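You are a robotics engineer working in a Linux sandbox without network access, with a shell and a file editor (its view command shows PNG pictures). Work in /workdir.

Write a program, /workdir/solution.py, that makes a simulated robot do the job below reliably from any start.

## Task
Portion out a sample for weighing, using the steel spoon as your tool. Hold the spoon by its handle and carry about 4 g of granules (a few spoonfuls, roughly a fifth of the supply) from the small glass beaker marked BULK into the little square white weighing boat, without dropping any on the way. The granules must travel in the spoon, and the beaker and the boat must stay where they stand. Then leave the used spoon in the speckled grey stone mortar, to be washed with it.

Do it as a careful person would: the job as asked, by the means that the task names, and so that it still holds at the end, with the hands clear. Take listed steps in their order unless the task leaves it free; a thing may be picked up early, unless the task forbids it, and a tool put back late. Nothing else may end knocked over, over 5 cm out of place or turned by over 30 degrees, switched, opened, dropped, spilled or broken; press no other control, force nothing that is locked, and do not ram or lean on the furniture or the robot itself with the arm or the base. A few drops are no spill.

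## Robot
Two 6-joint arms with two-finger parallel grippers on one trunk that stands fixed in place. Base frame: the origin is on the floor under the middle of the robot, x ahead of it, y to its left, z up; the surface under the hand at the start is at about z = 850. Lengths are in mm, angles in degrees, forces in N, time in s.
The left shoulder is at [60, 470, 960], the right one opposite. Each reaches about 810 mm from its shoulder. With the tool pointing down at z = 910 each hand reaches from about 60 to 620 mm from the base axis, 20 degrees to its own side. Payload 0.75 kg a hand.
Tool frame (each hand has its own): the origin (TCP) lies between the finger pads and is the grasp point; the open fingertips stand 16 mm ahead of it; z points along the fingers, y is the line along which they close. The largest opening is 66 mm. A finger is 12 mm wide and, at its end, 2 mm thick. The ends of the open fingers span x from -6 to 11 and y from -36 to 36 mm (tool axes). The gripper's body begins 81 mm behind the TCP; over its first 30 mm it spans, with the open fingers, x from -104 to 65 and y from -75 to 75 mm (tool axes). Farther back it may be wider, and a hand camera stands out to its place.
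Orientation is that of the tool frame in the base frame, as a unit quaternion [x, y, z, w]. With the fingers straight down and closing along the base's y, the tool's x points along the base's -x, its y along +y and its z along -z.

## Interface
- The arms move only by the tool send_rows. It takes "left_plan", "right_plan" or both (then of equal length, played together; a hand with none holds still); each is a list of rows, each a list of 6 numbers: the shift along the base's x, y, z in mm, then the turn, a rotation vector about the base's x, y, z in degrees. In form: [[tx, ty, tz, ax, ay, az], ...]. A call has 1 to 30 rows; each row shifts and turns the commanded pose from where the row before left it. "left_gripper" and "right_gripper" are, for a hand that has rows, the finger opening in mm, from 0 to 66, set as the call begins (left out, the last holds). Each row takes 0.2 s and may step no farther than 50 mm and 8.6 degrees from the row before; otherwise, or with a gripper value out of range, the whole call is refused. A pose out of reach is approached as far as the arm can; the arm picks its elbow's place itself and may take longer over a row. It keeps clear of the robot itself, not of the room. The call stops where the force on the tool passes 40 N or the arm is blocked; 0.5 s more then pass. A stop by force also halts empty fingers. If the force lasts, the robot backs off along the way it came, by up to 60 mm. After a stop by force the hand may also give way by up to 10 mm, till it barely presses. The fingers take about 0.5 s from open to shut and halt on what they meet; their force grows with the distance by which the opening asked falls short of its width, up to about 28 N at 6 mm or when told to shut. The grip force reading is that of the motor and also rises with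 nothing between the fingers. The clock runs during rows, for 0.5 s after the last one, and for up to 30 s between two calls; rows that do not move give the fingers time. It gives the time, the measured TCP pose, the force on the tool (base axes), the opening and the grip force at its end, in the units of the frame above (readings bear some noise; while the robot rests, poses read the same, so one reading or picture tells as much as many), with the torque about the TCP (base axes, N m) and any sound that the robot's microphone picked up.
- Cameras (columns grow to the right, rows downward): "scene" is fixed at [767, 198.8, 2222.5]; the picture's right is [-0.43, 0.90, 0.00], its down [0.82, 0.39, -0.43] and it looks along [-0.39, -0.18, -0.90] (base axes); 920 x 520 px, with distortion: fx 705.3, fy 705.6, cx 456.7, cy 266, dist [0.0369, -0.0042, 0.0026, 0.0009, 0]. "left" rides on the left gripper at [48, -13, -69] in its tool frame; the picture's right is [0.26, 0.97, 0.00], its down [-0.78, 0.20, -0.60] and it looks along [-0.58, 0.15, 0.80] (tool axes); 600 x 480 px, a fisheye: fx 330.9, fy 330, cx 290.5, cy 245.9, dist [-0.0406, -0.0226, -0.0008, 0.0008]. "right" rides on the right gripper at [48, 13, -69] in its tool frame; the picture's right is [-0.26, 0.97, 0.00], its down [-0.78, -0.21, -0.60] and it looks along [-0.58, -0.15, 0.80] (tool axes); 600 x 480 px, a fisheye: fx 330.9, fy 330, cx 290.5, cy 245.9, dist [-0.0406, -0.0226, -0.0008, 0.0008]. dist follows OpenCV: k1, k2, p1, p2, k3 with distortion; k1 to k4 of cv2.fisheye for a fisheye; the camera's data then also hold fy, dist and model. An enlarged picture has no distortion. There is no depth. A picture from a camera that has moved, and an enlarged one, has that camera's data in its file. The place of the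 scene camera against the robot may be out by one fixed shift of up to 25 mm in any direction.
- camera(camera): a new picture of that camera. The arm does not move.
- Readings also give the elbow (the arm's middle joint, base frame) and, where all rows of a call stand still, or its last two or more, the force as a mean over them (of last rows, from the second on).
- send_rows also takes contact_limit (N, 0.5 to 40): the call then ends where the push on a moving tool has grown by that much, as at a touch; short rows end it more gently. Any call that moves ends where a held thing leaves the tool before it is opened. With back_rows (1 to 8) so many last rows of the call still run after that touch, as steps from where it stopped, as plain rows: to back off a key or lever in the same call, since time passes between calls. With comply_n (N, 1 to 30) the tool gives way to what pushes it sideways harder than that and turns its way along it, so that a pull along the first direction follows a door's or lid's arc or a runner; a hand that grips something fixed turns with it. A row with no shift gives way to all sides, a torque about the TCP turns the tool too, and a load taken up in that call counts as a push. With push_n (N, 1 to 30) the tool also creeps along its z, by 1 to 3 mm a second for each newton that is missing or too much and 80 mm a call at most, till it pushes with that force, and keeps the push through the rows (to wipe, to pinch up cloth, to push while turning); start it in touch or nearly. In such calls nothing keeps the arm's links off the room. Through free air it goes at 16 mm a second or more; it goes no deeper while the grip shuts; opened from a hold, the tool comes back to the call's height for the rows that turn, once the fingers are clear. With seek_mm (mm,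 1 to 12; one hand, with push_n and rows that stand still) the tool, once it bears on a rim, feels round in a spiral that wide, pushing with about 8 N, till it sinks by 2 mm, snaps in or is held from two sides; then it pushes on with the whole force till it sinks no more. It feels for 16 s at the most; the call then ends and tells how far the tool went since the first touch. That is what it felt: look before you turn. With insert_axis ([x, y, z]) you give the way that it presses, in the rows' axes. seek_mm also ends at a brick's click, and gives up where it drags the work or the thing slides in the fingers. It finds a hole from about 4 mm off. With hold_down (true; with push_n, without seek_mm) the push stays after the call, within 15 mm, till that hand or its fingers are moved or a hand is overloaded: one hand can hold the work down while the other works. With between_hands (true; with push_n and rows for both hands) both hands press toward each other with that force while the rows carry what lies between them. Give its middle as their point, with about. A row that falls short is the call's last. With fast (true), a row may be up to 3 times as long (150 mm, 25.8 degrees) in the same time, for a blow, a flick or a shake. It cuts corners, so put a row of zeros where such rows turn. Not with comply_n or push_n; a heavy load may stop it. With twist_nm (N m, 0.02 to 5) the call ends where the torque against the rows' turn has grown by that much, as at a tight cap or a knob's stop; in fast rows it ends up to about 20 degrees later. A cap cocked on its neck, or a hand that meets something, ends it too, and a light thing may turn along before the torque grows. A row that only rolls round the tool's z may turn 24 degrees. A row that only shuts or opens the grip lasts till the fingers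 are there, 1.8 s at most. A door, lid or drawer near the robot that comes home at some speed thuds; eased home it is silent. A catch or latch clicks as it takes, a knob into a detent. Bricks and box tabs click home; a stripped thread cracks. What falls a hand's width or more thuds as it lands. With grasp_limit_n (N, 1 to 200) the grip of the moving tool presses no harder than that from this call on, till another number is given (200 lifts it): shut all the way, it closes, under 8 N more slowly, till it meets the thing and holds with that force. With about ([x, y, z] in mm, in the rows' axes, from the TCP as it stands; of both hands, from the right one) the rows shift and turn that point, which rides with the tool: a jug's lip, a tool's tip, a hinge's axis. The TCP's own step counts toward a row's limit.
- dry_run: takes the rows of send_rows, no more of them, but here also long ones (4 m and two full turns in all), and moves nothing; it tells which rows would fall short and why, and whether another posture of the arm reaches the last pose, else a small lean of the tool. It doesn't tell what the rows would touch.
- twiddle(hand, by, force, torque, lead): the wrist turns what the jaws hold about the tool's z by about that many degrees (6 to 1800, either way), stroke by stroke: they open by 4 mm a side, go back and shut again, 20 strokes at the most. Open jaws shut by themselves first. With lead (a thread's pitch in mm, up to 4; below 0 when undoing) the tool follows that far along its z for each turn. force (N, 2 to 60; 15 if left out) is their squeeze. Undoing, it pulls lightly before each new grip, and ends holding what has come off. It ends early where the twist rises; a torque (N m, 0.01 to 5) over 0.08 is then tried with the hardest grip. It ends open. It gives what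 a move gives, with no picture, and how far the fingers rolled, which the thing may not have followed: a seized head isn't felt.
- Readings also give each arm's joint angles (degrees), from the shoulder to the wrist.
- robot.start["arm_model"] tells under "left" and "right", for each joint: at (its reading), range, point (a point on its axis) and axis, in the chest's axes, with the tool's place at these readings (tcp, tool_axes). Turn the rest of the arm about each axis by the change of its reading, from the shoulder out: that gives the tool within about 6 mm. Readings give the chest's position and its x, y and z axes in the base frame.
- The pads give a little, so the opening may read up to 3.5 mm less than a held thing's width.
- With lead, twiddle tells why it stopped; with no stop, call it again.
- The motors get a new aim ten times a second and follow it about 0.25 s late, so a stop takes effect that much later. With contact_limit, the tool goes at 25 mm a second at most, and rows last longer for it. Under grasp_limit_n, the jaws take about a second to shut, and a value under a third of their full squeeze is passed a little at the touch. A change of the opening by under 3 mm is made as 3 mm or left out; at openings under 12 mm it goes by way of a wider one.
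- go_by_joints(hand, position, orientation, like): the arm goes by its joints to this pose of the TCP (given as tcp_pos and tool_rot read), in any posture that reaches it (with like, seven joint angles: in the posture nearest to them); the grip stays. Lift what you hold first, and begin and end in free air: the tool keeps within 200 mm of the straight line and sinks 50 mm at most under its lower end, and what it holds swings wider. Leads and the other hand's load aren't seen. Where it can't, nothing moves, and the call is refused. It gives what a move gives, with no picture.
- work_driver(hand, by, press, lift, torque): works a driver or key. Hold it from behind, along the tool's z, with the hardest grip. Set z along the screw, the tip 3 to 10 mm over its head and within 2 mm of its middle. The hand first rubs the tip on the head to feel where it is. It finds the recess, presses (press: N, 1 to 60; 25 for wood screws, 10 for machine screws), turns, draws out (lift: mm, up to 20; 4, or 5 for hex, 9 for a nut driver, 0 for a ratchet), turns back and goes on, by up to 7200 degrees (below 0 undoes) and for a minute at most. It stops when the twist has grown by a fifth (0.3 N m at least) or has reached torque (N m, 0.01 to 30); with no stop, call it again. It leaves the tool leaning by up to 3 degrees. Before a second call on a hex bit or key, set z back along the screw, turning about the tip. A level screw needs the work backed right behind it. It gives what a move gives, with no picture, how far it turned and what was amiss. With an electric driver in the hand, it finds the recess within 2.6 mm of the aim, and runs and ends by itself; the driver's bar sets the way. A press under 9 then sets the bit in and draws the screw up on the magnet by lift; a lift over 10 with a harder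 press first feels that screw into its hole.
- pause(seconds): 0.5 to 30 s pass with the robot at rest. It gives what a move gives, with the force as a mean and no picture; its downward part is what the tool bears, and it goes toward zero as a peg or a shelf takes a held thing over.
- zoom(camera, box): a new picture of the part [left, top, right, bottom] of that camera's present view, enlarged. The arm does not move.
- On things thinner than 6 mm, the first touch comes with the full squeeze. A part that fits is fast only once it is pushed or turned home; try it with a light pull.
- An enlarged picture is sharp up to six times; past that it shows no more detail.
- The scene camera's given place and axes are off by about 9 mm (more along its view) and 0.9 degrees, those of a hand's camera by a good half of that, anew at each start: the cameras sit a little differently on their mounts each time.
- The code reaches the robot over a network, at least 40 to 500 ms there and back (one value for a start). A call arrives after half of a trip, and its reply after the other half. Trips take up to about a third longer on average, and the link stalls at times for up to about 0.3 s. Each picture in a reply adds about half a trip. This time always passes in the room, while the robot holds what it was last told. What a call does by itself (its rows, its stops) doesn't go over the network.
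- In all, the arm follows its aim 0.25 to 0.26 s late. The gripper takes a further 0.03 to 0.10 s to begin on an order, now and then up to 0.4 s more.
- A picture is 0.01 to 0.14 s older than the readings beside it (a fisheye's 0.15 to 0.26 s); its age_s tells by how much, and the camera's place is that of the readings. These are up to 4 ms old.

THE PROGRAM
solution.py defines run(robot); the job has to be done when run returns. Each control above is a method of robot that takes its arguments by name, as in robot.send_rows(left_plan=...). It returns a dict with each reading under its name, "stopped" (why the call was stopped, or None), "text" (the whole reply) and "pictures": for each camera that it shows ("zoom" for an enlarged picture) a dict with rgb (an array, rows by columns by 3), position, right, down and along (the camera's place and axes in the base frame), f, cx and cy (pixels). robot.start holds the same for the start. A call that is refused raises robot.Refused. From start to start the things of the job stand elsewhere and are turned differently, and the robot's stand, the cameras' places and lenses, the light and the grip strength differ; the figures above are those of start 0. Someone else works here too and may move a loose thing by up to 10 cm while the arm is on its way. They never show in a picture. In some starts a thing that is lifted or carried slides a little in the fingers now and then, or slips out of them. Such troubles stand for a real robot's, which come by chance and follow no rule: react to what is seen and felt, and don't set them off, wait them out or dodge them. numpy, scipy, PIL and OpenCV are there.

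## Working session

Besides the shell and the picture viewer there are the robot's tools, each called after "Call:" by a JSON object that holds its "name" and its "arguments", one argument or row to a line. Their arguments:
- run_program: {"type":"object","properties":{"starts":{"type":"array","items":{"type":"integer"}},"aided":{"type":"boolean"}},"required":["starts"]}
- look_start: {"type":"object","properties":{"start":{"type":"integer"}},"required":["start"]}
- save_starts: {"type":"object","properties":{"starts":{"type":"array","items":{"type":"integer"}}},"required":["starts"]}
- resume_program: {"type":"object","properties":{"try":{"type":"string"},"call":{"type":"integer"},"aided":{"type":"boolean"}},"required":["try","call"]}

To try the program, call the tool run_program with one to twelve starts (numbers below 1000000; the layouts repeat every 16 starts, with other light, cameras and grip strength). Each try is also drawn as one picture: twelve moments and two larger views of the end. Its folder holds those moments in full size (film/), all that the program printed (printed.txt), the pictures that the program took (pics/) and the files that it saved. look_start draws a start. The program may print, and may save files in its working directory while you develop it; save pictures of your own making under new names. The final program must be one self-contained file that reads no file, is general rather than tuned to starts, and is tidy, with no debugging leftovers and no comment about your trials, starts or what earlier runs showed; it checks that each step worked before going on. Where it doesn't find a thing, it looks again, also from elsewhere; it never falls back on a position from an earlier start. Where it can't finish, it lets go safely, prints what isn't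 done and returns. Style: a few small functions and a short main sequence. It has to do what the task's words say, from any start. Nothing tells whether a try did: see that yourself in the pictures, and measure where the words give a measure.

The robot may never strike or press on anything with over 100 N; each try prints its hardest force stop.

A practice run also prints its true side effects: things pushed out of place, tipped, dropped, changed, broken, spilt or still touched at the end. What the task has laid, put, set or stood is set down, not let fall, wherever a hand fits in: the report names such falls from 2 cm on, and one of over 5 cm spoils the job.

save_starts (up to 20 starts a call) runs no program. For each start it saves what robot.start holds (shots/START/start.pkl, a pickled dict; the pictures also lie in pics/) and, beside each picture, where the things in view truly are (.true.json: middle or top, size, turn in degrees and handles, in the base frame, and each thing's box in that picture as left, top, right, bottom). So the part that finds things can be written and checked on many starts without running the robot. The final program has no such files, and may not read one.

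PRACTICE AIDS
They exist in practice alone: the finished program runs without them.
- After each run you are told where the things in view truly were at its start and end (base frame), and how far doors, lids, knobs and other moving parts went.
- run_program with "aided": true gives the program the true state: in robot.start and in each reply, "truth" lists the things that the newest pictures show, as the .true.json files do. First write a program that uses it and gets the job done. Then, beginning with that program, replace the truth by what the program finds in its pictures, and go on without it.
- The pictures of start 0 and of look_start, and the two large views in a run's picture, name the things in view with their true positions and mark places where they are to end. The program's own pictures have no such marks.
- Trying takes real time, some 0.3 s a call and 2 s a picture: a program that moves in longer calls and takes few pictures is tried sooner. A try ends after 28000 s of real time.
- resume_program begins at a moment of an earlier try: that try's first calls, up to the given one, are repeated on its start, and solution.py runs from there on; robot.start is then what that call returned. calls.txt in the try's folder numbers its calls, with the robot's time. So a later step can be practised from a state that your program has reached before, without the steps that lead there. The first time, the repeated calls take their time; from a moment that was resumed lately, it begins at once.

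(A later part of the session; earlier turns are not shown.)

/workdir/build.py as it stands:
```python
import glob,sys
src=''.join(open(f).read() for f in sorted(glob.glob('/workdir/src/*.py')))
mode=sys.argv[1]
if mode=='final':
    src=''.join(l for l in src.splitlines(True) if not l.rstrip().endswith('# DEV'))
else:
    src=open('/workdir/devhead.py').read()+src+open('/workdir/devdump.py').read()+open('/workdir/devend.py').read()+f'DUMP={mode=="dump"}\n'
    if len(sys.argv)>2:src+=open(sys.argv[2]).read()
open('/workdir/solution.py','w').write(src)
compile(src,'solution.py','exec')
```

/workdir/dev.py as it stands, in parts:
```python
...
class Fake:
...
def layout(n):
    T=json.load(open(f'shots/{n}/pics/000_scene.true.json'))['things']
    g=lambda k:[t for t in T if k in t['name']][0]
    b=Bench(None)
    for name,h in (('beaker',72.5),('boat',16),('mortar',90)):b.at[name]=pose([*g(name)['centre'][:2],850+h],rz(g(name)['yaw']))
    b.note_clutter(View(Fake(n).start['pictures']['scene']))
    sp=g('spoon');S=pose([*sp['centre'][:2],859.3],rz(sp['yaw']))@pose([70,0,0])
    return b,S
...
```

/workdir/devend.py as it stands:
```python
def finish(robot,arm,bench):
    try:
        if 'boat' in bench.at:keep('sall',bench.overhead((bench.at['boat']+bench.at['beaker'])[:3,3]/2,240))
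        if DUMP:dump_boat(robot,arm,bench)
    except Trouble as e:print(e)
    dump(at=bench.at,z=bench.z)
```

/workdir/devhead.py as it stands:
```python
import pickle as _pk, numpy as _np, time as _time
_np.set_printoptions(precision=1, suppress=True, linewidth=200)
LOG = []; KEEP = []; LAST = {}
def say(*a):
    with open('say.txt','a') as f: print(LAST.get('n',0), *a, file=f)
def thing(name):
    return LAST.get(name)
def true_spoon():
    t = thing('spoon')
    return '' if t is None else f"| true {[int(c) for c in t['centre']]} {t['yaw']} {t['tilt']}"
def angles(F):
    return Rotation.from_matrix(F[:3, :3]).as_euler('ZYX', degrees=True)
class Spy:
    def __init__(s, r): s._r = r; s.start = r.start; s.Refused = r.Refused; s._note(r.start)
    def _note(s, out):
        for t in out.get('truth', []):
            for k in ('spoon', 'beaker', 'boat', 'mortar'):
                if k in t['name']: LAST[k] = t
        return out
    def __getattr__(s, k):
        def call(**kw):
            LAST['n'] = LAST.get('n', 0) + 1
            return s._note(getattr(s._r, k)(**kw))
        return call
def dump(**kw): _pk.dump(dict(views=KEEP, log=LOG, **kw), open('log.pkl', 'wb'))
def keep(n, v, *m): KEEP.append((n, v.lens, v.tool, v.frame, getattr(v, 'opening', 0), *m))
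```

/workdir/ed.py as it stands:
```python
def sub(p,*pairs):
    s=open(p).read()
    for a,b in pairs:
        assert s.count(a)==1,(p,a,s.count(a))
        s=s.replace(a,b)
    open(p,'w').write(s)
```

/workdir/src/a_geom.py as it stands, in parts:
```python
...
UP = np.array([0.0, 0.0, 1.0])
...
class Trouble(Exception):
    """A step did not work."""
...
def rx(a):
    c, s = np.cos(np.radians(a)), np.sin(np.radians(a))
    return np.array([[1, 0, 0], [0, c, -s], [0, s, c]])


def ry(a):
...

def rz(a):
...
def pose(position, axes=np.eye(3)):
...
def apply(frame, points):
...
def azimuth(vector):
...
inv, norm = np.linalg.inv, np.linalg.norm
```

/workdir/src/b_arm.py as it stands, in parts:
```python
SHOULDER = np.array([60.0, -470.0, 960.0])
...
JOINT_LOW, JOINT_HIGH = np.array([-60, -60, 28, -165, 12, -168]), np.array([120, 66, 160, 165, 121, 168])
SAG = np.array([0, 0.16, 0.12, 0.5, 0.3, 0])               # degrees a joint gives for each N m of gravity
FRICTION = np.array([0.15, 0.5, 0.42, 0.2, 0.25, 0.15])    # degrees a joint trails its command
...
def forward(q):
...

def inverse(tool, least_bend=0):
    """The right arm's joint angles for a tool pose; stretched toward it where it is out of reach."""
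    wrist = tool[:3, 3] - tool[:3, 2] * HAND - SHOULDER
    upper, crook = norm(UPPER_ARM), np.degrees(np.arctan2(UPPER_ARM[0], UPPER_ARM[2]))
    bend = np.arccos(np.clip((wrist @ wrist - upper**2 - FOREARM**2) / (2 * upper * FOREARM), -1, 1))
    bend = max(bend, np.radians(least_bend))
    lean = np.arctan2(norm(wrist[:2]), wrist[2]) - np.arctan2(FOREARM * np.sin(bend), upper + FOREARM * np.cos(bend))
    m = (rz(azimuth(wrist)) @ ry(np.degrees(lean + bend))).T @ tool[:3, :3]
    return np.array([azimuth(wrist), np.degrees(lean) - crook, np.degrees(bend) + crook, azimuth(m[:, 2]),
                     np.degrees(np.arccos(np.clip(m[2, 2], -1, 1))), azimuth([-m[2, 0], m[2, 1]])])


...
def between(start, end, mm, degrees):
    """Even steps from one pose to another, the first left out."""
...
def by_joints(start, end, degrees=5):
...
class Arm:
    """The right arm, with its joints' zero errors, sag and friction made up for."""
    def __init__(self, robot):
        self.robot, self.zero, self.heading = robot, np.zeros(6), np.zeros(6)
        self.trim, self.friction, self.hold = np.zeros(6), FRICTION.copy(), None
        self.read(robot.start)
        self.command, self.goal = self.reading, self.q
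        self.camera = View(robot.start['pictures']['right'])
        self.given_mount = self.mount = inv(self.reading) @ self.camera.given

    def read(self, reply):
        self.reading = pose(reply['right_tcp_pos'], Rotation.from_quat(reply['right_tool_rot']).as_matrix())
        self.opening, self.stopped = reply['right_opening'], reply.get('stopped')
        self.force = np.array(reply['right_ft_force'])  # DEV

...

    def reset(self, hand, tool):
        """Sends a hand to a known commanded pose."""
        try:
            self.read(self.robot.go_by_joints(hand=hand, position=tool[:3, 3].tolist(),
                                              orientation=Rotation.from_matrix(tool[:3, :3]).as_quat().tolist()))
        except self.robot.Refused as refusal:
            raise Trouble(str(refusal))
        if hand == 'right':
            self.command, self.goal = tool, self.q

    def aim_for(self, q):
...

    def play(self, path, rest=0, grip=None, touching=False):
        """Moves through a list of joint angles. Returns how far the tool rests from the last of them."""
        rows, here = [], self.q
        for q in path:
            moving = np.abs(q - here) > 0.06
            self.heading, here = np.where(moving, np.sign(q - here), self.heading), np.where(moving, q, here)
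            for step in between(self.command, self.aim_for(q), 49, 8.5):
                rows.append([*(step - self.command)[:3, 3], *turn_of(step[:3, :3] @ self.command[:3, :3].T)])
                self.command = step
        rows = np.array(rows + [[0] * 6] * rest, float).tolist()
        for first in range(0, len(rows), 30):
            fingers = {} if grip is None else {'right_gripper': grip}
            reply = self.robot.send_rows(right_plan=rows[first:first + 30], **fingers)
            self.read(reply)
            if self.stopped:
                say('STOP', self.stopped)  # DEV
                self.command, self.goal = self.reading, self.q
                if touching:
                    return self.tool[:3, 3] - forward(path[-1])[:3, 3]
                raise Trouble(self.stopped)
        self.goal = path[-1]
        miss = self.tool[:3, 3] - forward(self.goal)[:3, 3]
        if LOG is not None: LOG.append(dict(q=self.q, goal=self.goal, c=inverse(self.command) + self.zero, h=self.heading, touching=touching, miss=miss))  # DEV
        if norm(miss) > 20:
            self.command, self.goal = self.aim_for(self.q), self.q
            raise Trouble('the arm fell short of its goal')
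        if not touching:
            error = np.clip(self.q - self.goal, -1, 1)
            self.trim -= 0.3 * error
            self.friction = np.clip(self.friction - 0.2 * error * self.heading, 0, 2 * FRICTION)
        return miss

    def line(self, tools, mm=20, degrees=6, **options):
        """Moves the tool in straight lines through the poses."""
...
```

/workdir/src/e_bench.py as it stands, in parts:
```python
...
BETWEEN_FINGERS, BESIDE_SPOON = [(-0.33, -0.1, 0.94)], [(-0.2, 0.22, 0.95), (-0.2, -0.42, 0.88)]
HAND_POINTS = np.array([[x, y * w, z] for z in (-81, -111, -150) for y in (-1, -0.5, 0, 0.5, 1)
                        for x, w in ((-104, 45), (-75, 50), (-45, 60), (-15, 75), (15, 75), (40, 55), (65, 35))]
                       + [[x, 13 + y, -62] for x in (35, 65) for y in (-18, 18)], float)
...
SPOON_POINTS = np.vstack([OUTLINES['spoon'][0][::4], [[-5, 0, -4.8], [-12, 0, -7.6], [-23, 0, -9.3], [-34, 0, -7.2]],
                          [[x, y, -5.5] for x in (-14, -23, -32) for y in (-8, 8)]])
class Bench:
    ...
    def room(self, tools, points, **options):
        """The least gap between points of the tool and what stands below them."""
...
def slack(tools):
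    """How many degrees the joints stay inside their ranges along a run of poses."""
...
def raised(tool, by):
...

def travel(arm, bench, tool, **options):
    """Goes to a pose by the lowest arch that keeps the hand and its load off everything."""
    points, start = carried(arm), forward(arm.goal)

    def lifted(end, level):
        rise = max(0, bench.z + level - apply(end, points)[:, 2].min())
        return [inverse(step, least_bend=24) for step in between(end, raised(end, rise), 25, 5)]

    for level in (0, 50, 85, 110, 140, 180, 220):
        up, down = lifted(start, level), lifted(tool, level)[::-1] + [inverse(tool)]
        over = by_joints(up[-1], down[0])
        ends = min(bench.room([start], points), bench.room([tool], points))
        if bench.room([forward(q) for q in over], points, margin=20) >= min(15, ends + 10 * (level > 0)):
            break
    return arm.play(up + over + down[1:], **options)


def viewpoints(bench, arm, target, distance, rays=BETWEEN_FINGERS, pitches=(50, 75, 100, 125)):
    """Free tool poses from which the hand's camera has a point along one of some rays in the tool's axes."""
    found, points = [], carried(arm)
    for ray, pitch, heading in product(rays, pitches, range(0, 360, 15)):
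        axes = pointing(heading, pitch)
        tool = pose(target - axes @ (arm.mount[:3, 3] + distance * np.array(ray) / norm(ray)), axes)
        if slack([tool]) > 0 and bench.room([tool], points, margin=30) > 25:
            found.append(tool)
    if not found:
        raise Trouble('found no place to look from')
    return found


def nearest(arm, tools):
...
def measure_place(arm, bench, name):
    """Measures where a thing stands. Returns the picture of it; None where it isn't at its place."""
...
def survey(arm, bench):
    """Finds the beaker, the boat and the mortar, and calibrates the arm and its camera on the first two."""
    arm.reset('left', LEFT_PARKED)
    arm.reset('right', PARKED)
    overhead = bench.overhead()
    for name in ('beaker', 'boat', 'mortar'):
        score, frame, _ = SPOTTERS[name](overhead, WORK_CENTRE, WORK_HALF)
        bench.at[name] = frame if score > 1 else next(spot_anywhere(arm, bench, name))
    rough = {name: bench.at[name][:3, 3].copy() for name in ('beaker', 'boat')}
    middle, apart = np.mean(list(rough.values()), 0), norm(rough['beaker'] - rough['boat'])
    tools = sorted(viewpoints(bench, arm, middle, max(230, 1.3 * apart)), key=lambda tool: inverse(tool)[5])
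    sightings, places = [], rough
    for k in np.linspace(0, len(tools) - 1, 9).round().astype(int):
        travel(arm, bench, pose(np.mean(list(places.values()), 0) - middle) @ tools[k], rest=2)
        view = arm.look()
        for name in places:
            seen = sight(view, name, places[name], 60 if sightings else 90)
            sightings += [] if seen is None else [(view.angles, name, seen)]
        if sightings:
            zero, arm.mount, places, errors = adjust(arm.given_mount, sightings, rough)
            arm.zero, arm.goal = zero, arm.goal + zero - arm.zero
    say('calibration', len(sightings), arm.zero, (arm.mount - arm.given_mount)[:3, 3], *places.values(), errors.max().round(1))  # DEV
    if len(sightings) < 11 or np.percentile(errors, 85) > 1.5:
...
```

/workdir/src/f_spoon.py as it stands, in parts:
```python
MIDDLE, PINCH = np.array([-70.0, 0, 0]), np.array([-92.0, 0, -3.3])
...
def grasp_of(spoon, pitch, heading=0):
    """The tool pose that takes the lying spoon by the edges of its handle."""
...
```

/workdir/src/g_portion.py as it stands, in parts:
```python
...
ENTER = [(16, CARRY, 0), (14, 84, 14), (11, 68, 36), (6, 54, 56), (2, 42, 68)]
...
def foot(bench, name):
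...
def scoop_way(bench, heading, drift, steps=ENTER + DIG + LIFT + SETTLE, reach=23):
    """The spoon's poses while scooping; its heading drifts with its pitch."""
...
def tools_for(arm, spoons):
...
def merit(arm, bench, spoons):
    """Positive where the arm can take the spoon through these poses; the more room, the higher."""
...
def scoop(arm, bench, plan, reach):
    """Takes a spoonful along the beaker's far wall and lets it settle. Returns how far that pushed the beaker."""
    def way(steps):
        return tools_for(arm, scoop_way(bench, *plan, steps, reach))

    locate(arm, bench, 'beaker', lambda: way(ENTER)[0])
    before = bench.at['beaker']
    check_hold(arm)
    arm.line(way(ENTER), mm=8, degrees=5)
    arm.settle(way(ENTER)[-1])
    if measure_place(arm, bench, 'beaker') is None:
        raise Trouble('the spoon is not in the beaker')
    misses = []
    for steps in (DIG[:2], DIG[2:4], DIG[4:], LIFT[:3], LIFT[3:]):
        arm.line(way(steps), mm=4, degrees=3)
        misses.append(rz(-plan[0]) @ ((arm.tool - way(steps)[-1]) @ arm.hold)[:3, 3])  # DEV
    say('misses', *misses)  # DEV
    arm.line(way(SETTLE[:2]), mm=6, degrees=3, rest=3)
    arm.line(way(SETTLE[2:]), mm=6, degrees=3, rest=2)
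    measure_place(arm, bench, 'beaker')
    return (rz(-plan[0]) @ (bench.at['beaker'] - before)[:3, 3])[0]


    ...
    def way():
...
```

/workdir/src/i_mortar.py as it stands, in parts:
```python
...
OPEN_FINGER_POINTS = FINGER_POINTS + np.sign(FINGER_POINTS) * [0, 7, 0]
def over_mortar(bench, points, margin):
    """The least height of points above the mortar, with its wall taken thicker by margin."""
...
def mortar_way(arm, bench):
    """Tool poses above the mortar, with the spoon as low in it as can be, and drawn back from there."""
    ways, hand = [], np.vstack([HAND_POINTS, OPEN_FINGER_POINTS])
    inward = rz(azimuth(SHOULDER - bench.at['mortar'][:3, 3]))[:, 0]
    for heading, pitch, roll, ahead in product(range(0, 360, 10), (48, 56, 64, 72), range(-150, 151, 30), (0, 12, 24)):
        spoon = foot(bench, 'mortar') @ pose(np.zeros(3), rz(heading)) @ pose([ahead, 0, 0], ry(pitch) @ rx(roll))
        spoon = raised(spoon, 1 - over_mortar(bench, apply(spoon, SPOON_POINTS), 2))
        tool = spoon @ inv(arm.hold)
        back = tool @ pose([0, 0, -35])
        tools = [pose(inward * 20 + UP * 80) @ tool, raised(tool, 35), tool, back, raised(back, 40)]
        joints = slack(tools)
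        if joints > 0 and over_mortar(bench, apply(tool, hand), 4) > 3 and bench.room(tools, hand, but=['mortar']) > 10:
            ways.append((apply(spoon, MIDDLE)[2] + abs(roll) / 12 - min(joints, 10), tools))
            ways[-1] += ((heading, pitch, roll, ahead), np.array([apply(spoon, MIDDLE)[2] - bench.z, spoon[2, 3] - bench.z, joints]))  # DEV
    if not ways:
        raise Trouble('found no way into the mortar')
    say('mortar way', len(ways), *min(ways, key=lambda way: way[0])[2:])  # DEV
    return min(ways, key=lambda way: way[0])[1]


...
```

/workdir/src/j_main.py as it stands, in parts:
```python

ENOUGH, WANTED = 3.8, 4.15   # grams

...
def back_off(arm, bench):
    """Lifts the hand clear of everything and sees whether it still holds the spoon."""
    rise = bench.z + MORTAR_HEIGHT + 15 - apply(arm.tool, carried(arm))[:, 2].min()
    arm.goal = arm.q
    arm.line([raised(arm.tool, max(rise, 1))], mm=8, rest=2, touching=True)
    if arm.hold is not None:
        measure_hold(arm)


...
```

```bash
cd /workdir && cat > t.py <<'E'
exec(open('dev.py').read())
for n in range(16):
    b,S=layout(n);c,S2=layout(n+16)
    print(n,{k:(c.at[k]-v)[:2,3].round() for k,v in b.at.items()},(S2-S)[:2,3].round())
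E
python t.py; grep -h "calibration" runs/028_start10[3-7]/say.txt runs/029_start1{15,21,23}/say.txt runs/0*_start3/say.txt; grep "mortar\|inside" runs/029_start115/say.txt;  grep "mortar" runs/0*_start3/say.txt runs/0*_start19/say.txt runs/0*_start35/say.txt
```

```text
0 {'beaker': array([0., 0.]), 'boat': array([0., 0.]), 'mortar': array([0., 0.])} [0. 0.]
1 {'beaker': array([0., 0.]), 'boat': array([0., 0.]), 'mortar': array([0., 0.])} [0. 0.]
2 {'beaker': array([0., 0.]), 'boat': array([0., 0.]), 'mortar': array([0., 0.])} [0. 0.]
3 {'beaker': array([0., 0.]), 'boat': array([0., 0.]), 'mortar': array([0., 0.])} [0. 0.]
4 {'beaker': array([0., 0.]), 'boat': array([0., 0.]), 'mortar': array([0., 0.])} [ 1. -0.]
5 {'beaker': array([0., 0.]), 'boat': array([0., 0.]), 'mortar': array([0., 0.])} [0. 0.]
6 {'beaker': array([0., 0.]), 'boat': array([0., 0.]), 'mortar': array([0., 0.])} [0. 0.]
7 {'beaker': array([0., 0.]), 'boat': array([0., 0.]), 'mortar': array([0., 0.])} [0. 0.]
8 {'beaker': array([0., 0.]), 'boat': array([0., 0.]), 'mortar': array([0., 0.])} [0. 0.]
9 {'beaker': array([0., 0.]), 'boat': array([0., 0.]), 'mortar': array([0., 0.])} [0. 0.]
10 {'beaker': array([0., 0.]), 'boat': array([0., 0.]), 'mortar': array([0., 0.])} [0. 0.]
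11 {'beaker': array([0., 0.]), 'boat': array([0., 0.]), 'mortar': array([0., 0.])} [0. 0.]
12 {'beaker': array([0., 0.]), 'boat': array([0., 0.]), 'mortar': array([0., 0.])} [0. 0.]
13 {'beaker': array([0., 0.]), 'boat': array([0., 0.]), 'mortar': array([0., 0.])} [0. 1.]
14 {'beaker': array([0., 0.]), 'boat': array([0., 0.]), 'mortar': array([0., 0.])} [0. 0.]
15 {'beaker': array([0., 0.]), 'boat': array([0., 0.]), 'mortar': array([0., 0.])} [0. 0.]
22 calibration 18 [ 0.  -0.1  0.1  0.3  1.2 -3.1] [-1.5  2.8 -3.7] [ 386.8 -137.5  921.8] [235.4 -46.5 865.3] 0.8
22 calibration 18 [ 0.  -0.2  0.2 -0.8 -0.5 -4.4] [ 10.2   3.  -13.6] [449.7 -78.4 923.4] [323.5  51.7 866.9] 1.8
22 calibration 18 [ 0.   0.1 -0.1 -1.5 -0.  -1.1] [-1.  6.  2.] [443.1 -70.9 923.5] [286.5 -43.3 867. ] 1.0
22 calibration 18 [ 0.   0.1  0.  -4.8 -0.6  1. ] [ 2.2 -2.4 -1. ] [ 329.9 -104.5  922.1] [431.4 -63.  865.6] 0.4
22 calibration 18 [ 0.  -0.1  0.3 -0.7 -0.9  0.7] [  7.2   1.6 -10.3] [ 360.3 -257.6  921.4] [ 335.4 -102.2  864.9] 0.5
22 calibration 17 [ 0.   0.   0.   1.1 -0.1 -2.5] [ 0.5  1.6 -4.5] [292.4 -85.2 922. ] [401.7  29.6 865.5] 1.4
22 calibration 17 [ 0.  -0.  -0.  -1.5 -0.1 -0.6] [-7.9 -0.9  3.3] [442.1 -72.4 923.2] [286.  -44.7 866.7] 0.6
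22 calibration 17 [ 0.   0.   0.3 -0.7 -0.9  1.3] [2.  4.1 0.1] [ 362.1 -256.   920.7] [ 336.7 -100.9  864.2] 0.3
194 mortar [ 2. -4. -0.] 1.0 None
194 mortar way 6 (40, 48, 120, 0) [92.8 40.7 11.3]
199 inside [ 0.4  0.1 -0.3] grep: runs/0*_start3/say.txt: No such file or directory
grep: runs/0*_start3/say.txt: No such file or directory
grep: runs/0*_start19/say.txt: No such file or directory
grep: runs/0*_start35/say.txt: No such file or directory
```

```bash
cd /workdir && cat > t.py <<'E'
exec(open('dev.py').read())
class A:pass
def ways_of(arm,bench,pitches,rolls,aheads):
    ways, hand = [], np.vstack([HAND_POINTS, OPEN_FINGER_POINTS])
    inward = rz(azimuth(SHOULDER - bench.at['mortar'][:3, 3]))[:, 0]
    for heading, pitch, roll, ahead in product(range(0, 360, 10), pitches, rolls, aheads):
        spoon = foot(bench, 'mortar') @ pose(np.zeros(3), rz(heading)) @ pose([ahead, 0, 0], ry(pitch) @ rx(roll))
        spoon = raised(spoon, 1 - over_mortar(bench, apply(spoon, SPOON_POINTS), 2))
        tool = spoon @ inv(arm.hold)
        back = tool @ pose([0, 0, -35])
        tools = [pose(inward * 20 + UP * 80) @ tool, raised(tool, 35), tool, back, raised(back, 40)]
        joints = slack(tools)
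        if joints > 0 and over_mortar(bench, apply(tool, hand), 4) > 3 and bench.room(tools, hand, but=['mortar']) > 10:
            ways.append((round(apply(spoon, MIDDLE)[2]-850 + abs(roll) / 12 - 1.5*min(joints, 14),1),(heading, pitch, roll, ahead),round(apply(spoon, MIDDLE)[2]-850),round(spoon[2,3]-850),round(joints),round(min(inverse(t)[2] for t in tools))))
    return sorted(ways)
b,S=layout(3)
for slide,dip in ((0,0),(-5,0),(8,0),(0,8),(0,-8),(0,12)):
    a=A();a.hold=inv(grasp_of(np.eye(4),54))@pose(PINCH+[slide,0,0],ry(dip))@pose(-PINCH)
    t=time.time();w=ways_of(a,b,(48,56,64,72),range(-150,151,30),(0,12,24));print(slide,dip,len(w),w[:2],round(time.time()-t,1))
    t=time.time();w=ways_of(a,b,(42,49,56,64),range(-165,166,15),(0,12,24));print('   ',len(w),w[:2],round(time.time()-t,1))
E
python t.py
```

```text
0 0 24 [(np.float64(84.6), (70, 64, -150, 0), 85, 22, 8, 43), (np.float64(86.0), (60, 64, 150, 0), 85, 22, 7, 41)] 1.3
    64 [(np.float64(84.6), (60, 64, -165, 0), 84, 22, 9, 46), (np.float64(84.6), (70, 64, -150, 0), 85, 22, 8, 43)] 2.8
-5 0 2 [(np.float64(98.3), (80, 72, -150, 0), 88, 22, 2, 30), (np.float64(99.9), (50, 72, 150, 0), 88, 21, 0, 28)] 1.3
    23 [(np.float64(90.4), (90, 42, -105, 0), 97, 51, 10, 46), (np.float64(91.0), (20, 42, 90, 0), 97, 50, 9, 38)] 2.9
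8 0 42 [(np.float64(73.5), (90, 56, -120, 0), 81, 23, 11, 47), (np.float64(74.6), (40, 56, 120, 0), 81, 23, 11, 46)] 1.4
    137 [(np.float64(73.5), (90, 56, -120, 0), 81, 23, 11, 47), (np.float64(73.6), (80, 56, -135, 0), 80, 22, 12, 53)] 2.9
0 8 23 [(np.float64(84.6), (80, 48, -120, 0), 93, 41, 12, 47), (np.float64(85.0), (100, 48, -150, 0), 88, 36, 10, 53)] 1.3
    94 [(np.float64(81.0), (80, 49, -120, 0), 88, 35, 12, 46), (np.float64(81.3), (60, 49, -165, 0), 87, 34, 13, 61)] 2.8
0 -8 17 [(np.float64(91.2), (10, 48, 90, 0), 93, 41, 6, 35), (np.float64(94.0), (120, 48, -90, 0), 92, 40, 3, 35)] 1.4
    15 [(np.float64(89.2), (110, 42, -90, 0), 97, 50, 10, 41), (np.float64(89.6), (20, 42, 90, 0), 97, 50, 10, 40)] 2.8
0 12 22 [(np.float64(82.9), (80, 48, -120, 0), 93, 41, 13, 47), (np.float64(83.2), (60, 48, -150, 0), 88, 36, 11, 52)] 1.4
    94 [(np.float64(79.4), (80, 49, -120, 0), 88, 35, 13, 46), (np.float64(80.4), (50, 49, 120, 0), 88, 35, 12, 44)] 2.9
```

```bash
cd /workdir && grep -h "plan\|misses\|pushed\|grams" runs/028_start105/say.txt | cut -c1-150 | head -24; grep -m1 -H "plan" runs/02[89]_*/say.txt | cut -c1-120; cat > t.py <<'E'
exec(open('dev.py').read())
class A:pass
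a=A();a.hold=inv(grasp_of(np.eye(4),54))
b,S=layout(9)
for d in (0,-20,20,-40):
    out=[]
    for h in range(0,360,10):
        w=scoop_way(b,h,d);m=merit(a,b,w)
        if m>0:
            q=np.array([inverse(t) for t in tools_for(a,w)])
            out.append((h,round(m,1),q.min(0).round(),q.max(0).round()))
    print(d)
    for o in out:print('  ',*o)
E
python t.py
```

```text
29 grams 0.0 [0. 0. 0.] reach 22.5
82 plan (150, -40) (110, 0, 80, -90) [ 2.8 16.5 16.9] 14 59
96 misses [ 0.2  0.4 -0.6] [-2.1  1.  -2.6] [-0.2  0.5 -0.9] [-0.3 -1.1  1.8] [-0.1 -1.2  2.1]
99 pushed 0.8
114 grams 1.53 [-6.9  1.5  0. ] reach 22.9
115 plan (150, -40) (110, 0, 80, -90) [ 7.3 16.4 16.9] 16 66
129 misses [ 1.7 -0.7 -0.7] [-0.1 -0.  -1.5] [1.8 0.  0.2] [-0.1  0.6 -0.1] [-1.3 -0.2 -0. ]
132 pushed 2.4
147 grams 2.26 [-4.2 -0.3  0. ] reach 21.7
148 plan (150, -40) (110, 0, 80, -90) [10.3 16.3 17. ] 18 66
160 misses [-0.2  0.8 -0.4] [ 1.3  0.3 -0.6] [ 0.5  0.7 -1.5] [0.  0.3 0.3] [-0.4 -0.1 -2.4]
163 pushed 0.4
178 grams 3.02 [-2.8 -0.6  0. ] reach 22.3
179 plan (150, -40) (110, 0, 80, -90) [11.7 16.3 17. ] 17 65
193 misses [ 0.1 -0.2  0.4] [ 0.4 -1.  -0.4] [-0.4  0.4 -2.1] [-0.5  0.5 -0.8] [-0.2  0.3 -1.4]
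196 pushed 1.5
211 grams 3.6 [-1.4 -0.8  0. ] reach 22.0
212 plan (150, -40) (110, 0, 80, -90) [12.8 16.2 17. ] 13 64
223 misses [-0.8 -1.5  1.9] [ 3.  -1.2  1.8] [ 2.1  0.1 -2.6] [-0.3 -0.1 -1.8] [-1.3 -1.  -1.6]
226 pushed -1.5
241 grams 3.67 [-1.2 -0.7  0. ] reach 22.6
242 plan (140, -20) (120, -30, 80, -90) [14.5 14.4 16.7] 12 60
256 misses [-0.1 -0.4  2.8] [-0.5 -1.3  1.8] [ 0.4  0.6 -1.1] [ 0.2  1.4 -2.3] [ 0.6 -0.4 -1.5]
259 pushed -0.0
runs/028_start100/say.txt:75 plan (130, -20) (110, 0, 80, -90) [15.  15.8 15.9] 24 43
runs/028_start101/say.txt:48 plan (310, 0) (310, 0, 60, 90) [16.4 15.9 16.2] 67 154
runs/028_start102/say.txt:56 plan (110, 0) (110, 0, 80, -90) [15.9 16.  17.2] 60 100
runs/028_start103/say.txt:79 plan (130, 0) (120, 0, 80, -90) [16.2 16.3 16.7] 23 65
runs/028_start104/say.txt:51 plan (140, -20) (100, 0, 80, -90) [11.  16.5 16.6] 12 80
runs/028_start105/say.txt:82 plan (150, -40) (110, 0, 80, -90) [ 2.8 16.5 16.9] 14 59
runs/028_start106/say.txt:52 plan (120, -20) (100, -30, 80, -90) [14.8 14.6 17.2] 49 85
runs/028_start107/say.txt:360 plan (110, 0) (110, 0, 80, -90) [16.6 15.9 17.2] 84 117
runs/029_start108/say.txt:48 plan (110, 0) (110, 0, 80, -90) [16.5 16.  17.1] 77 80
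runs/029_start109/say.txt:72 plan (130, 0) (130, -30, 80, -90) [16.  14.3 16.4] 80 62
runs/029_start110/say.txt:80 plan (110, 0) (80, 0, 80, -90) [15.8 15.8 16.3] 50 80
runs/029_start111/say.txt:77 plan (110, 0) (100, 0, 70, -90) [15.8 15.8 16. ] 50 49
runs/029_start112/say.txt:50 plan (160, -20) (140, 30, 70, -90) [14.5 14.  16.1] 92 78
runs/029_start113/say.txt:81 plan (130, 0) (120, 0, 80, -90) [15.8 15.9 16.4] 36 70
runs/029_start114/say.txt:51 plan (110, 0) (100, 0, 80, -90) [16.2 16.4 16.8] 57 76
runs/029_start115/say.txt:60 plan (120, 0) (100, 0, 80, -90) [16.  16.5 17. ] 51 70
runs/029_start121/say.txt:78 plan (150, -40) (110, 0, 80, -90) [ 9.8 16.3 17. ] 17 64
runs/029_start123/say.txt:49 plan (120, 0) (120, -30, 80, -90) [16.5 14.2 17. ] 82 126
0
-20
   140 4.9 [ 20.  39.  33. -36.  81.  68.] [ 56.  47.  75.  60. 101.  96.]
20
   310 4.4 [ 37.  42.  32. -59.  85. -95.] [ 73.  47.  69.  36. 101. -68.]
   320 1.9 [  37.   33.   30.  -63.   74. -100.] [ 73.  50.  84.  36. 105. -67.]
-40
   140 3.0 [ 23.  21.  31. -36.  53.  63.] [ 56.  48. 107.  77. 103. 101.]
   150 7.1 [ 21.  27.  35. -36.  63.  65.] [ 56.  46.  97.  69. 100.  92.]
```

```bash
cd /workdir && for d in runs/02[789]_*; do echo $d $(grep grams $d/say.txt | awk '{print $3}' | tr '\n' ' ') "|" $(grep pushed $d/say.txt | awk '{print $3}' | tr '\n' ' '); done; grep -v "held\|boat" runs/028_start107/say.txt | cut -c1-150 | head -60
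```

```text
runs/027_start32 0.0 1.55 2.79 3.64 4.53 | 2.0 -0.1 0.8 -0.5
runs/027_start33 0.0 1.53 2.28 2.88 3.6 4.09 | 1.5 1.4 -0.5 1.7 -0.0
runs/027_start34 0.01 1.03 2.41 3.64 4.4 | 3.5 1.0 2.0 -0.9
runs/027_start37 0.0 1.94 3.03 3.91 | 1.0 3.6 0.1
runs/027_start38 0.0 1.98 2.89 3.39 4.04 | 1.1 1.5 0.7 0.9
runs/027_start39 0.0 1.36 2.89 3.47 4.34 | 2.2 0.9 0.7 0.4
runs/028_start100 0.0 1.46 2.43 3.04 3.93 | 1.7 0.9 1.6 1.8
runs/028_start101 0.0 0.94 2.19 3.14 3.98 | 0.0 -0.3 1.1 1.0
runs/028_start102 0.0 1.67 3.03 3.98 | 3.5 2.4 1.8
runs/028_start103 0.0 1.37 2.23 3.16 3.91 | 1.5 -0.0 0.2 1.1
runs/028_start104 0.0 1.45 2.36 3.32 4.21 | 2.9 0.7 1.9 -0.8
runs/028_start105 0.0 1.53 2.26 3.02 3.6 3.67 3.75 3.78 3.99 | 0.8 2.4 0.4 1.5 -1.5 -0.0 -0.2 0.0
runs/028_start106 0.0 1.08 2.16 2.96 3.42 3.79 4.06 | -0.3 0.2 0.2 1.8 -0.4 -1.2
runs/028_start107 0.0 0.0 0.0 0.0 1.2 2.06 2.81 3.63 3.74 4.02 | -0.9 1.3 0.3 0.3 -2.1 -1.5
runs/029_start108 0.0 2.24 3.49 4.28 | 1.9 1.7 1.4
runs/029_start109 0.0 1.64 2.65 3.85 | 2.6 1.9 0.5
runs/029_start110 0.0 1.5 2.35 3.14 4.05 | 3.1 2.2 -1.0 0.4
runs/029_start111 0.0 1.24 2.09 2.05 2.4 2.57 2.91 3.13 3.29 3.23 4.17 | 3.6 1.1 1.0 -1.3 -0.7 -0.5 2.9 -1.1 -1.1
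runs/029_start112 0.0 1.47 2.35 3.16 4.01 | 1.8 1.2 1.6 0.2
runs/029_start113 0.0 2.45 3.8 3.96 | 1.2 0.8 -0.1
runs/029_start114 0.0 1.89 2.93 3.47 4.13 | 1.8 1.8 1.1 1.1
runs/029_start115 0.0 0.99 2.29 3.34 4.4 | 1.6 2.9 2.7 3.3
runs/029_start121 0.0 1.31 1.84 2.24 2.51 3.23 3.53 3.86 | -1.0 0.8 -0.5 2.5 -2.0 0.6 -1.3
runs/029_start123 0.0 1.86 2.9 3.89 | 1.5 0.6 1.0
22 calibration 18 [ 0.  -0.1  0.3 -0.7 -0.9  0.7] [  7.2   1.6 -10.3] [ 360.3 -257.6  921.4] [ 335.4 -102.2  864.9] 0.5
29 grams 0.0 [0. 0. 0.] reach 22.5
34 lying [ 368.5 -382.7  858.3] [-17.9   0.   -2.3] 0.95 
37 lying [ 367.8 -382.8  858.3] [-17.8  -0.   -1.5] 0.93 
43 lying [ 368.4 -382.9  858.3] [-17.9   0.   -2. ] 0.94 
46 lying [ 368.  -382.8  858.3] [-17.8  -0.   -1.7] 0.92 
52 lying [ 368.3 -382.9  858.3] [-17.9   0.   -2.1] 0.94 
55 lying [ 368.  -382.9  858.3] [-17.8  -0.   -2. ] 0.93 
61 lying [ 368.6 -382.9  858.3] [-17.9   0.   -2.1] 0.95 
64 lying [ 368.3 -383.   858.3] [-17.9  -0.   -2.1] 0.93 
70 lying [ 368.3 -383.   858.3] [-17.9   0.   -2.3] 0.94 
73 lying [ 368.  -382.8  858.3] [-17.8  -0.   -2. ] 0.94 
79 lying [ 368.3 -382.7  858.3] [-17.9   0.   -2.1] 0.95 
82 lying [ 368.1 -382.9  858.3] [-17.8  -0.   -1.9] 0.93 
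88 lying [ 368.6 -383.   858.3] [-17.9   0.   -2.2] 0.95 
91 lying [ 368.2 -382.8  858.3] [-17.8  -0.   -2.1] 0.93 
97 lying [ 368.6 -383.   858.3] [-17.9   0.   -2.2] 0.94 
100 lying [ 367.9 -382.9  858.3] [-17.8  -0.   -2. ] 0.94 
106 lying [ 368.5 -382.8  858.3] [-17.9   0.   -2. ] 0.94 
109 lying [ 367.8 -382.8  858.3] [-17.8  -0.   -2.1] 0.94 
115 lying [ 368.6 -382.9  858.3] [-17.9   0.   -2.1] 0.94 
118 lying [ 367.8 -382.8  858.3] [-17.8  -0.   -2. ] 0.95 
125 grams 0.0 [0. 0. 0.] reach 22.5
131 lying [ 368.3 -382.8  858.3] [-17.9   0.   -2.2] 0.95 
134 lying [ 367.8 -382.9  858.3] [-17.8  -0.   -1.8] 0.94 
140 lying [ 368.5 -383.   858.3] [-17.9   0.   -2.5] 0.95 
143 lying [ 368.1 -382.9  858.3] [-17.8  -0.   -2.2] 0.95 
149 lying [ 368.5 -382.7  858.3] [-17.9   0.   -2.2] 0.95 
152 lying [ 367.8 -382.9  858.3] [-17.9  -0.   -2.2] 0.94 
158 lying [ 368.3 -382.9  858.3] [-17.9   0.   -2.1] 0.94 
161 lying [ 367.9 -382.7  858.3] [-17.8  -0.   -1.8] 0.94 
167 lying [ 368.4 -383.1  858.3] [-17.9   0.   -2.2] 0.95 
170 lying [ 368.  -382.8  858.3] [-17.8  -0.   -2.2] 0.94 
176 lying [ 368.3 -382.8  858.3] [-17.9   0.   -2. ] 0.94 
179 lying [ 367.7 -382.9  858.3] [-17.8  -0.   -1.9] 0.93 
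185 lying [ 368.3 -383.2  858.3] [-18.    0.   -2.2] 0.92 
188 lying [ 367.8 -382.8  858.3] [-17.8  -0.   -2. ] 0.94 
194 lying [ 368.2 -383.1  858.3] [-17.9   0.1  -2.3] 0.94 
197 lying [ 368.  -382.9  858.3] [-17.8  -0.   -2.1] 0.94 
203 lying [ 368.5 -383.   858.3] [-17.9   0.   -2.2] 0.94 
206 lying [ 367.8 -382.8  858.3] [-17.8  -0.   -2. ] 0.93 
212 lying [ 368.6 -382.8  858.3] [-17.9   0.   -2. ] 0.95 
215 lying [ 368.1 -382.8  858.3] [-17.8  -0.   -1.9] 0.94 
222 grams 0.0 [-0.1  0.5  0. ] reach 22.5
228 lying [ 368.4 -382.9  858.3] [-18.    0.1  -2.6] 0.95 
231 lying [ 368.1 -382.8  858.3] [-17.8  -0.   -2. ] 0.94 
237 lying [ 368.3 -383.   858.3] [-17.9   0.   -2.2] 0.94 
240 lying [ 367.9 -382.8  858.3] [-17.8  -0.   -1.8] 0.94 
246 lying [ 368.3 -382.7  858.3] [-17.9   0.   -2.1] 0.93 
249 lying [ 368.2 -382.8  858.3] [-17.8  -0.   -1.8] 0.94 
255 lying [ 368.5 -382.8  858.3] [-18.    0.   -2.5] 0.93 
258 lying [ 367.8 -382.8  858.3] [-17.9  -0.   -2. ] 0.94 
264 lying [ 368.4 -382.9  858.3] [-17.9   0.   -2.1] 0.94 
267 lying [ 368.  -382.8  858.3] [-17.8  -0.   -1.7] 0.94 
273 lying [ 368.5 -382.9  858.3] [-17.9   0.1  -2.6] 0.94 
276 lying [ 367.9 -382.7  858.3] [-17.8  -0.   -2. ] 0.94 
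282 lying [ 368.4 -382.8  858.2] [-17.9   0.1  -2.4] 0.94 
285 lying [ 367.9 -382.7  858.3] [-17.9  -0.   -2.2] 0.94 
291 lying [ 368.2 -382.9  858.3] [-17.9   0.   -2.2] 0.94 
294 lying [ 368.  -382.8  858.3] [-17.8  -0.   -2. ] 0.94 
```

```bash
cd /workdir && cat ed.py && python - <<'E'
from ed import sub
sub('src/b_arm.py',
("""SAG = np.array(""","""EASY_ELBOW = 42    # with the elbow straighter than this, the joints' friction may read as a force that stops the arm
SAG = np.array("""),
("""def inverse(tool, least_bend=0):""","""def inverse(tool, least_elbow=0):"""),
("""    bend = max(bend, np.radians(least_bend))""","""    bend = max(bend, np.radians(least_elbow - crook))"""),
("""        self.opening, self.stopped = reply['right_opening'], reply.get('stopped')
""","""        self.opening, self.angles = reply['right_opening'], list(reply['right_joint angles'])
"""),
("""    def reset(self, hand, tool):
        \"\"\"Sends a hand to a known commanded pose.\"\"\"
        try:
            self.read(self.robot.go_by_joints(hand=hand, position=tool[:3, 3].tolist(),
                                              orientation=Rotation.from_matrix(tool[:3, :3]).as_quat().tolist()))
        except self.robot.Refused as refusal:
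            raise Trouble(str(refusal))
        if hand == 'right':
            self.command, self.goal = tool, self.q
""","""    def reset(self, hand, tool, **posture):
        \"\"\"Sends a hand to a known commanded pose.\"\"\"
        quaternion = Rotation.from_matrix(tool[:3, :3]).as_quat().tolist()
        try:
            self.read(self.robot.go_by_joints(hand=hand, position=tool[:3, 3].tolist(), orientation=quaternion, **posture))
        except self.robot.Refused as refusal:
            raise Trouble(str(refusal))
        if hand == 'right':
            self.command, self.goal = tool, self.q

    def stay(self):
        \"\"\"Makes the present pose the goal, after a move that ended elsewhere.\"\"\"
        self.heading = np.zeros(6)
        self.command, self.goal = self.aim_for(self.q), self.q
        self.reset('right', self.command, like=self.angles)
"""),
("""    def play(self, path, rest=0, grip=None, touching=False):
        \"\"\"Moves through a list of joint angles. Returns how far the tool rests from the last of them.\"\"\"
        rows, here = [], self.q
""","""    def send(self, path, rest, grip):
        \"\"\"Sends the rows for a list of joint angles, and notes why they were stopped if they were.\"\"\"
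        rows, here = [], self.q
"""),
("""        for first in range(0, len(rows), 30):
            fingers = {} if grip is None else {'right_gripper': grip}
            reply = self.robot.send_rows(right_plan=rows[first:first + 30], **fingers)
            self.read(reply)
            if self.stopped:
                say('STOP', self.stopped)  # DEV
                self.command, self.goal = self.reading, self.q
                if touching:
                    return self.tool[:3, 3] - forward(path[-1])[:3, 3]
                raise Trouble(self.stopped)
        self.goal = path[-1]
        miss = self.tool[:3, 3] - forward(self.goal)[:3, 3]
""","""        fingers, self.goal = {} if grip is None else {'right_gripper': grip}, path[-1]
        for first in range(0, len(rows), 30):
            reply = self.robot.send_rows(right_plan=rows[first:first + 30], **fingers)
            self.read(reply)
            self.stopped = reply['stopped']
            if self.stopped:
                say('STOP', self.q, self.stopped)  # DEV
                self.stay()
                say('stay', self.q)  # DEV
                return

    def play(self, path, rest=0, grip=None, touching=False):
        \"\"\"Moves through a list of joint angles. Returns how far the tool rests from the last of them.\"\"\"
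        self.send(path, rest, grip)
        if self.stopped and not touching and self.q[2] < EASY_ELBOW:
            left = [self.q] + path[norm(np.array(path) - self.q, axis=1).argmin():]
            self.send([q for ends in zip(left, left[1:]) for q in by_joints(*ends, degrees=2)], rest, grip)
        if self.stopped and not touching:
            raise Trouble(self.stopped)
        miss = self.tool[:3, 3] - forward(path[-1])[:3, 3]
"""),
("""touching=touching, miss=miss))""","""touching=touching, miss=miss, f=self.force))"""),
("""        if norm(miss) > 20:
            self.command, self.goal = self.aim_for(self.q), self.q
""","""        if norm(miss) > 20 and not self.stopped:
            self.stay()
"""),
("""        self.trim, self.friction, self.hold = np.zeros(6), FRICTION.copy(), None
""","""        self.trim, self.friction, self.hold, self.stopped = np.zeros(6), FRICTION.copy(), None, None
"""))
sub('src/e_bench.py',
("""def travel(arm, bench, tool, **options):""","""def rising(tool, by, mm=25):
    \"\"\"Joint angles that raise the tool, and draw it in where the arm would stretch too far.\"\"\"
    return [inverse(step, EASY_ELBOW) for step in between(tool, raised(tool, max(by, 0)), mm, 5)]


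def travel(arm, bench, tool, **options):"""),
("""        rise = max(0, bench.z + level - apply(end, points)[:, 2].min())
        return [inverse(step, least_bend=24) for step in between(end, raised(end, rise), 25, 5)]
""","""        return rising(end, bench.z + level - apply(end, points)[:, 2].min())
"""),
("""        raise Trouble('found no place to look from')
    return found
""","""        raise Trouble('found no place to look from')
    easy = [tool for tool in found if inverse(tool)[2] > EASY_ELBOW]
    return easy if len(easy) > 5 else found
"""),
("""    middle, apart = np.mean(list(rough.values()), 0), norm(rough['beaker'] - rough['boat'])
    tools = sorted(viewpoints(bench, arm, middle, max(230, 1.3 * apart)), key=lambda tool: inverse(tool)[5])
    sightings, places = [], rough
    for k in np.linspace(0, len(tools) - 1, 9).round().astype(int):
        travel(arm, bench, pose(np.mean(list(places.values()), 0) - middle) @ tools[k], rest=2)
""","""    sightings, places, distance = [], rough, max(230, 1.3 * norm(rough['beaker'] - rough['boat']))
    for part in np.linspace(0, 1, 9):
        tools = viewpoints(bench, arm, np.mean(list(places.values()), 0), distance)
        travel(arm, bench, sorted(tools, key=lambda tool: inverse(tool)[5])[round(part * (len(tools) - 1))], rest=2)
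"""))
sub('src/i_mortar.py',
("range(-150, 151, 30)","range(-165, 166, 15)"),
("- min(joints, 10), tools","- 1.5 * min(joints, 14), tools"))
sub('src/j_main.py',
("ENOUGH, WANTED = 3.8, 4.15","ENOUGH, WANTED = 3.7, 4.15"),
("""    arm.goal = arm.q
    arm.line([raised(arm.tool, max(rise, 1))], mm=8, rest=2, touching=True)
""","""    arm.play(rising(arm.tool, rise, mm=8), rest=2, touching=True)
"""))
sub('src/g_portion.py',
("""    if measure_place(arm, bench, 'beaker') is None:
        raise""","""    if measure_place(arm, bench, 'beaker') is None:
        arm.line(way(ENTER)[::-1], mm=8, degrees=5)
        raise"""))
E
cat > t.py <<'E'
exec(open('dev.py').read())
import pickle
print([k for k in Fake(0).start.keys()])
class A:pass
a=Arm(Fake(0))
for n in range(16):
    b,S=layout(n);a.hold=None
    m=(b.at['boat']+b.at['beaker'])[:3,3]/2;d=max(230,1.3*norm((b.at['boat']-b.at['beaker'])[:3,3]))
    T=viewpoints(b,a,m,d);q=np.array([inverse(t) for t in T])
    a.hold=inv(grasp_of(np.eye(4),54))
    U=viewpoints(b,a,b.at['boat'][:3,3],205,BESIDE_SPOON,(54,66));u=np.array([inverse(t) for t in U])
    W=viewpoints(b,a,b.at['mortar'][:3,3],230,BESIDE_SPOON[:1],(35,45,55,65,75));w=np.array([inverse(t) for t in W])
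    eyes=np.array([(t@a.mount)[:3,3] for t in U])
    print(n,len(T),q[:,2].min().round(),q[:,5].min().round(),q[:,5].max().round(),'|',len(U),u[:,2].min().round(),np.ptp(eyes,axis=0).round(),'|',len(W),w[:,2].min().round())
E
python t.py
```

```text
def sub(p,*pairs):
    s=open(p).read()
    for a,b in pairs:
        assert s.count(a)==1,(p,a,s.count(a))
        s=s.replace(a,b)
    open(p,'w').write(s)
['stopped', 'text', 't', 'left_tcp_pos', 'left_tool_rot', 'left_ft_force', 'left_wrist_torque', 'left_opening', 'left_gripper_force', 'left_joint angles', 'left_elbow', 'right_tcp_pos', 'right_tool_rot', 'right_ft_force', 'right_wrist_torque', 'right_opening', 'right_gripper_force', 'right_joint angles', 'right_elbow', 'chest position', 'chest axes', 'pictures', 'arm_model']
0 47 46.0 -164.0 161.0 | 41 43.0 [215. 176.  25.] | 12 48.0
1 39 44.0 -167.0 158.0 | 35 44.0 [200. 157.  25.] | 8 51.0
2 48 42.0 -154.0 166.0 | 36 44.0 [209. 157.  25.] | 8 47.0
3 42 43.0 -168.0 167.0 | 27 42.0 [193. 129.  25.] | 4 35.0
4 26 43.0 -168.0 156.0 | 21 46.0 [158. 114.  25.] | 7 35.0
5 74 43.0 -161.0 160.0 | 60 42.0 [220. 196.  25.] | 11 46.0
6 51 43.0 -159.0 165.0 | 38 43.0 [206. 158.  25.] | 19 47.0
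7 60 44.0 -153.0 163.0 | 51 49.0 [226. 178.  25.] | 24 45.0
8 30 42.0 -159.0 163.0 | 34 43.0 [200. 136.  25.] | 5 36.0
9 44 42.0 -158.0 160.0 | 52 43.0 [215. 178.  25.] | 8 53.0
10 48 44.0 -163.0 154.0 | 27 44.0 [196. 176.  25.] | 7 37.0
11 76 44.0 -168.0 167.0 | 54 47.0 [226. 192.  25.] | 8 52.0
12 53 45.0 -162.0 164.0 | 31 47.0 [199.  97.  25.] | 20 44.0
13 43 46.0 -162.0 165.0 | 43 44.0 [224. 158.  25.] | 8 48.0
14 55 42.0 -164.0 160.0 | 34 44.0 [205. 157.  25.] | 23 44.0
15 25 45.0 -140.0 152.0 | 21 46.0 [158. 134.  25.] | 13 42.0
```

```bash
cd /workdir && python - <<'E'
from ed import sub
sub('src/e_bench.py',("return easy if len(easy) > 5 else found","return easy if len(easy) >= len(found) / 3 else found"))
E
cat > inj1.py <<'E'

_send = Arm.send
CNT = {'n': 0, 'done': 0}
def _send2(self, path, rest, grip):
    CNT['n'] += 1
    if self.hold is not None and len(path) > 14 and CNT['n'] > 45 + 40 * CNT['done'] and CNT['done'] < 2 and sys._getframe(2).f_code.co_name == 'travel':
        CNT['done'] += 1
        real = self.robot
        class R:
            Refused = real.Refused
            def send_rows(s, **kw): return real.send_rows(contact_limit=0.5, **kw)
            def go_by_joints(s, **kw): return real.go_by_joints(**kw)
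        self.robot = R()
        try: return _send(self, path, rest, grip)
        finally: self.robot = real
    return _send(self, path, rest, grip)
import sys
Arm.send = _send2
E
python build.py dev inj1.py && echo ok
```

```text
ok
```

Call:
{"name": "run_program", "arguments": {
  "starts": [111,105],
  "aided": true
}}

```text
start 111: the program ran to its end; ended at 644 s after 270 calls; force stops 0; side effects: none; picture: runs/030_start111/film.png
truly, at the start (base frame, mm): sampling spoon middle [351.0, -250.0, 857.0], turned -100.0 degrees; beaker middle [365.0, -127.0, 886.0], turned 75.0 degrees; weighing boat middle [481.0, 36.0, 858.0], turned 80.0 degrees; mortar middle [374.0, 175.0, 895.0], turned 99.0 degrees
truly, at the end (base frame, mm): sampling spoon middle [393.0, 164.0, 920.0], turned 142.0 degrees; beaker middle [360.0, -117.0, 886.0], turned 74.0 degrees; weighing boat middle [481.0, 36.0, 858.0], turned 80.0 degrees; mortar middle [374.0, 175.0, 895.0], turned 99.0 degrees; bench towel middle [421.0, 748.0, 851.0], its own corners [[300.0, 899.0, 852.0], [309.0, 601.0, 852.0], [532.0, 602.0, 851.0], [524.0, 898.0, 851.0]], 100% lying open; granulate jar cap middle [598.0, -450.0, 927.0], turned -96.0 degrees; blister pouch middle [629.0, 570.0, 854.0], turned -96.0 degrees; release card middle [568.0, -670.0, 851.0], turned -86.0 degrees; granulate jar middle [598.0, -450.0, 891.0], turned -96.0 degrees
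truly, parts that move: prep bench fourth drawer slides from 0 (shut) to 380 (open) mm: 0 at the start, 0 to 0 on the way, 0 at the end; prep bench third top drawer slides from 0 (shut) to 380 (open) mm: 0 at the start, 0 to 0 on the way, 0 at the end; prep bench fifth drawer slides from 0 (shut) to 380 (open) mm: 0 at the start, 0 to 0 on the way, 0 at the end
the boat holds about 0.0 g
portion: stopped in row 1 (right hand): the force on the tool changed by as much as was asked; the commanded pose now lies on the row's line, as far along as the tool got
the boat holds about 0.0 g
the boat holds about 1.5 g
portion: stopped in row 1 (right hand): the force on the tool changed by as much as was asked; the commanded pose now lies on the row's line, as far along as the tool got
the boat holds about 2.4 g
the boat holds about 2.5 g
the boat holds about 3.3 g
the boat holds about 3.8 g

start 105: the program ran to its end; ended at 232 s after 114 calls; force stops 0; side effects: none; picture: runs/030_start105/film.png
truly, at the start (base frame, mm): sampling spoon middle [476.0, -339.0, 857.0], turned 146.0 degrees; beaker middle [440.0, -68.0, 886.0], turned -62.0 degrees; weighing boat middle [284.0, -41.0, 858.0], turned 152.0 degrees; mortar middle [325.0, 215.0, 895.0], turned -122.0 degrees; granulate jar cap middle [548.0, -450.0, 927.0], turned -96.0 degrees; granulate jar middle [548.0, -450.0, 891.0], turned -96.0 degrees
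truly, at the end (base frame, mm): sampling spoon middle [569.0, -342.0, 857.0], turned 139.0 degrees; beaker middle [440.0, -68.0, 886.0], turned -62.0 degrees; weighing boat middle [284.0, -41.0, 858.0], turned 152.0 degrees; mortar middle [325.0, 215.0, 895.0], turned -122.0 degrees; bench towel middle [371.0, 748.0, 851.0], its own corners [[250.0, 899.0, 852.0], [258.0, 601.0, 852.0], [482.0, 602.0, 851.0], [473.0, 899.0, 851.0]], 100% lying open; granulate jar cap middle [548.0, -450.0, 927.0], turned -96.0 degrees; blister pouch middle [578.0, 570.0, 854.0], turned -96.0 degrees; blister pouch middle [578.0, 680.0, 854.0], turned -91.0 degrees; granulate jar middle [548.0, -450.0, 891.0], turned -96.0 degrees; release card middle [518.0, -670.0, 851.0], turned -86.0 degrees; blister pouch middle [578.0, 790.0, 854.0], turned -86.0 degrees; marker pen middle [418.0, -870.0, 859.0], turned -60.0 degrees
truly, parts that move: prep bench fourth drawer slides from 0 (shut) to 380 (open) mm: 0 at the start, 0 to 0 on the way, 0 at the end; prep bench third top drawer slides from 0 (shut) to 380 (open) mm: 0 at the start, 0 to 0 on the way, 0 at the end
the boat holds about 0.0 g
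portion: found no place to look from
the boat holds about 0.0 g
portion: found no place to look from
the boat holds about 0.0 g
portion: found no place to look from
the boat holds about 0.0 g
portion: found no place to look from
stow: found no place to look from
stow: found no place to look from
stow: found no place to look from
Not done: the boat does not hold about 4 g of granules.
Not done: the spoon is not in the mortar.
```

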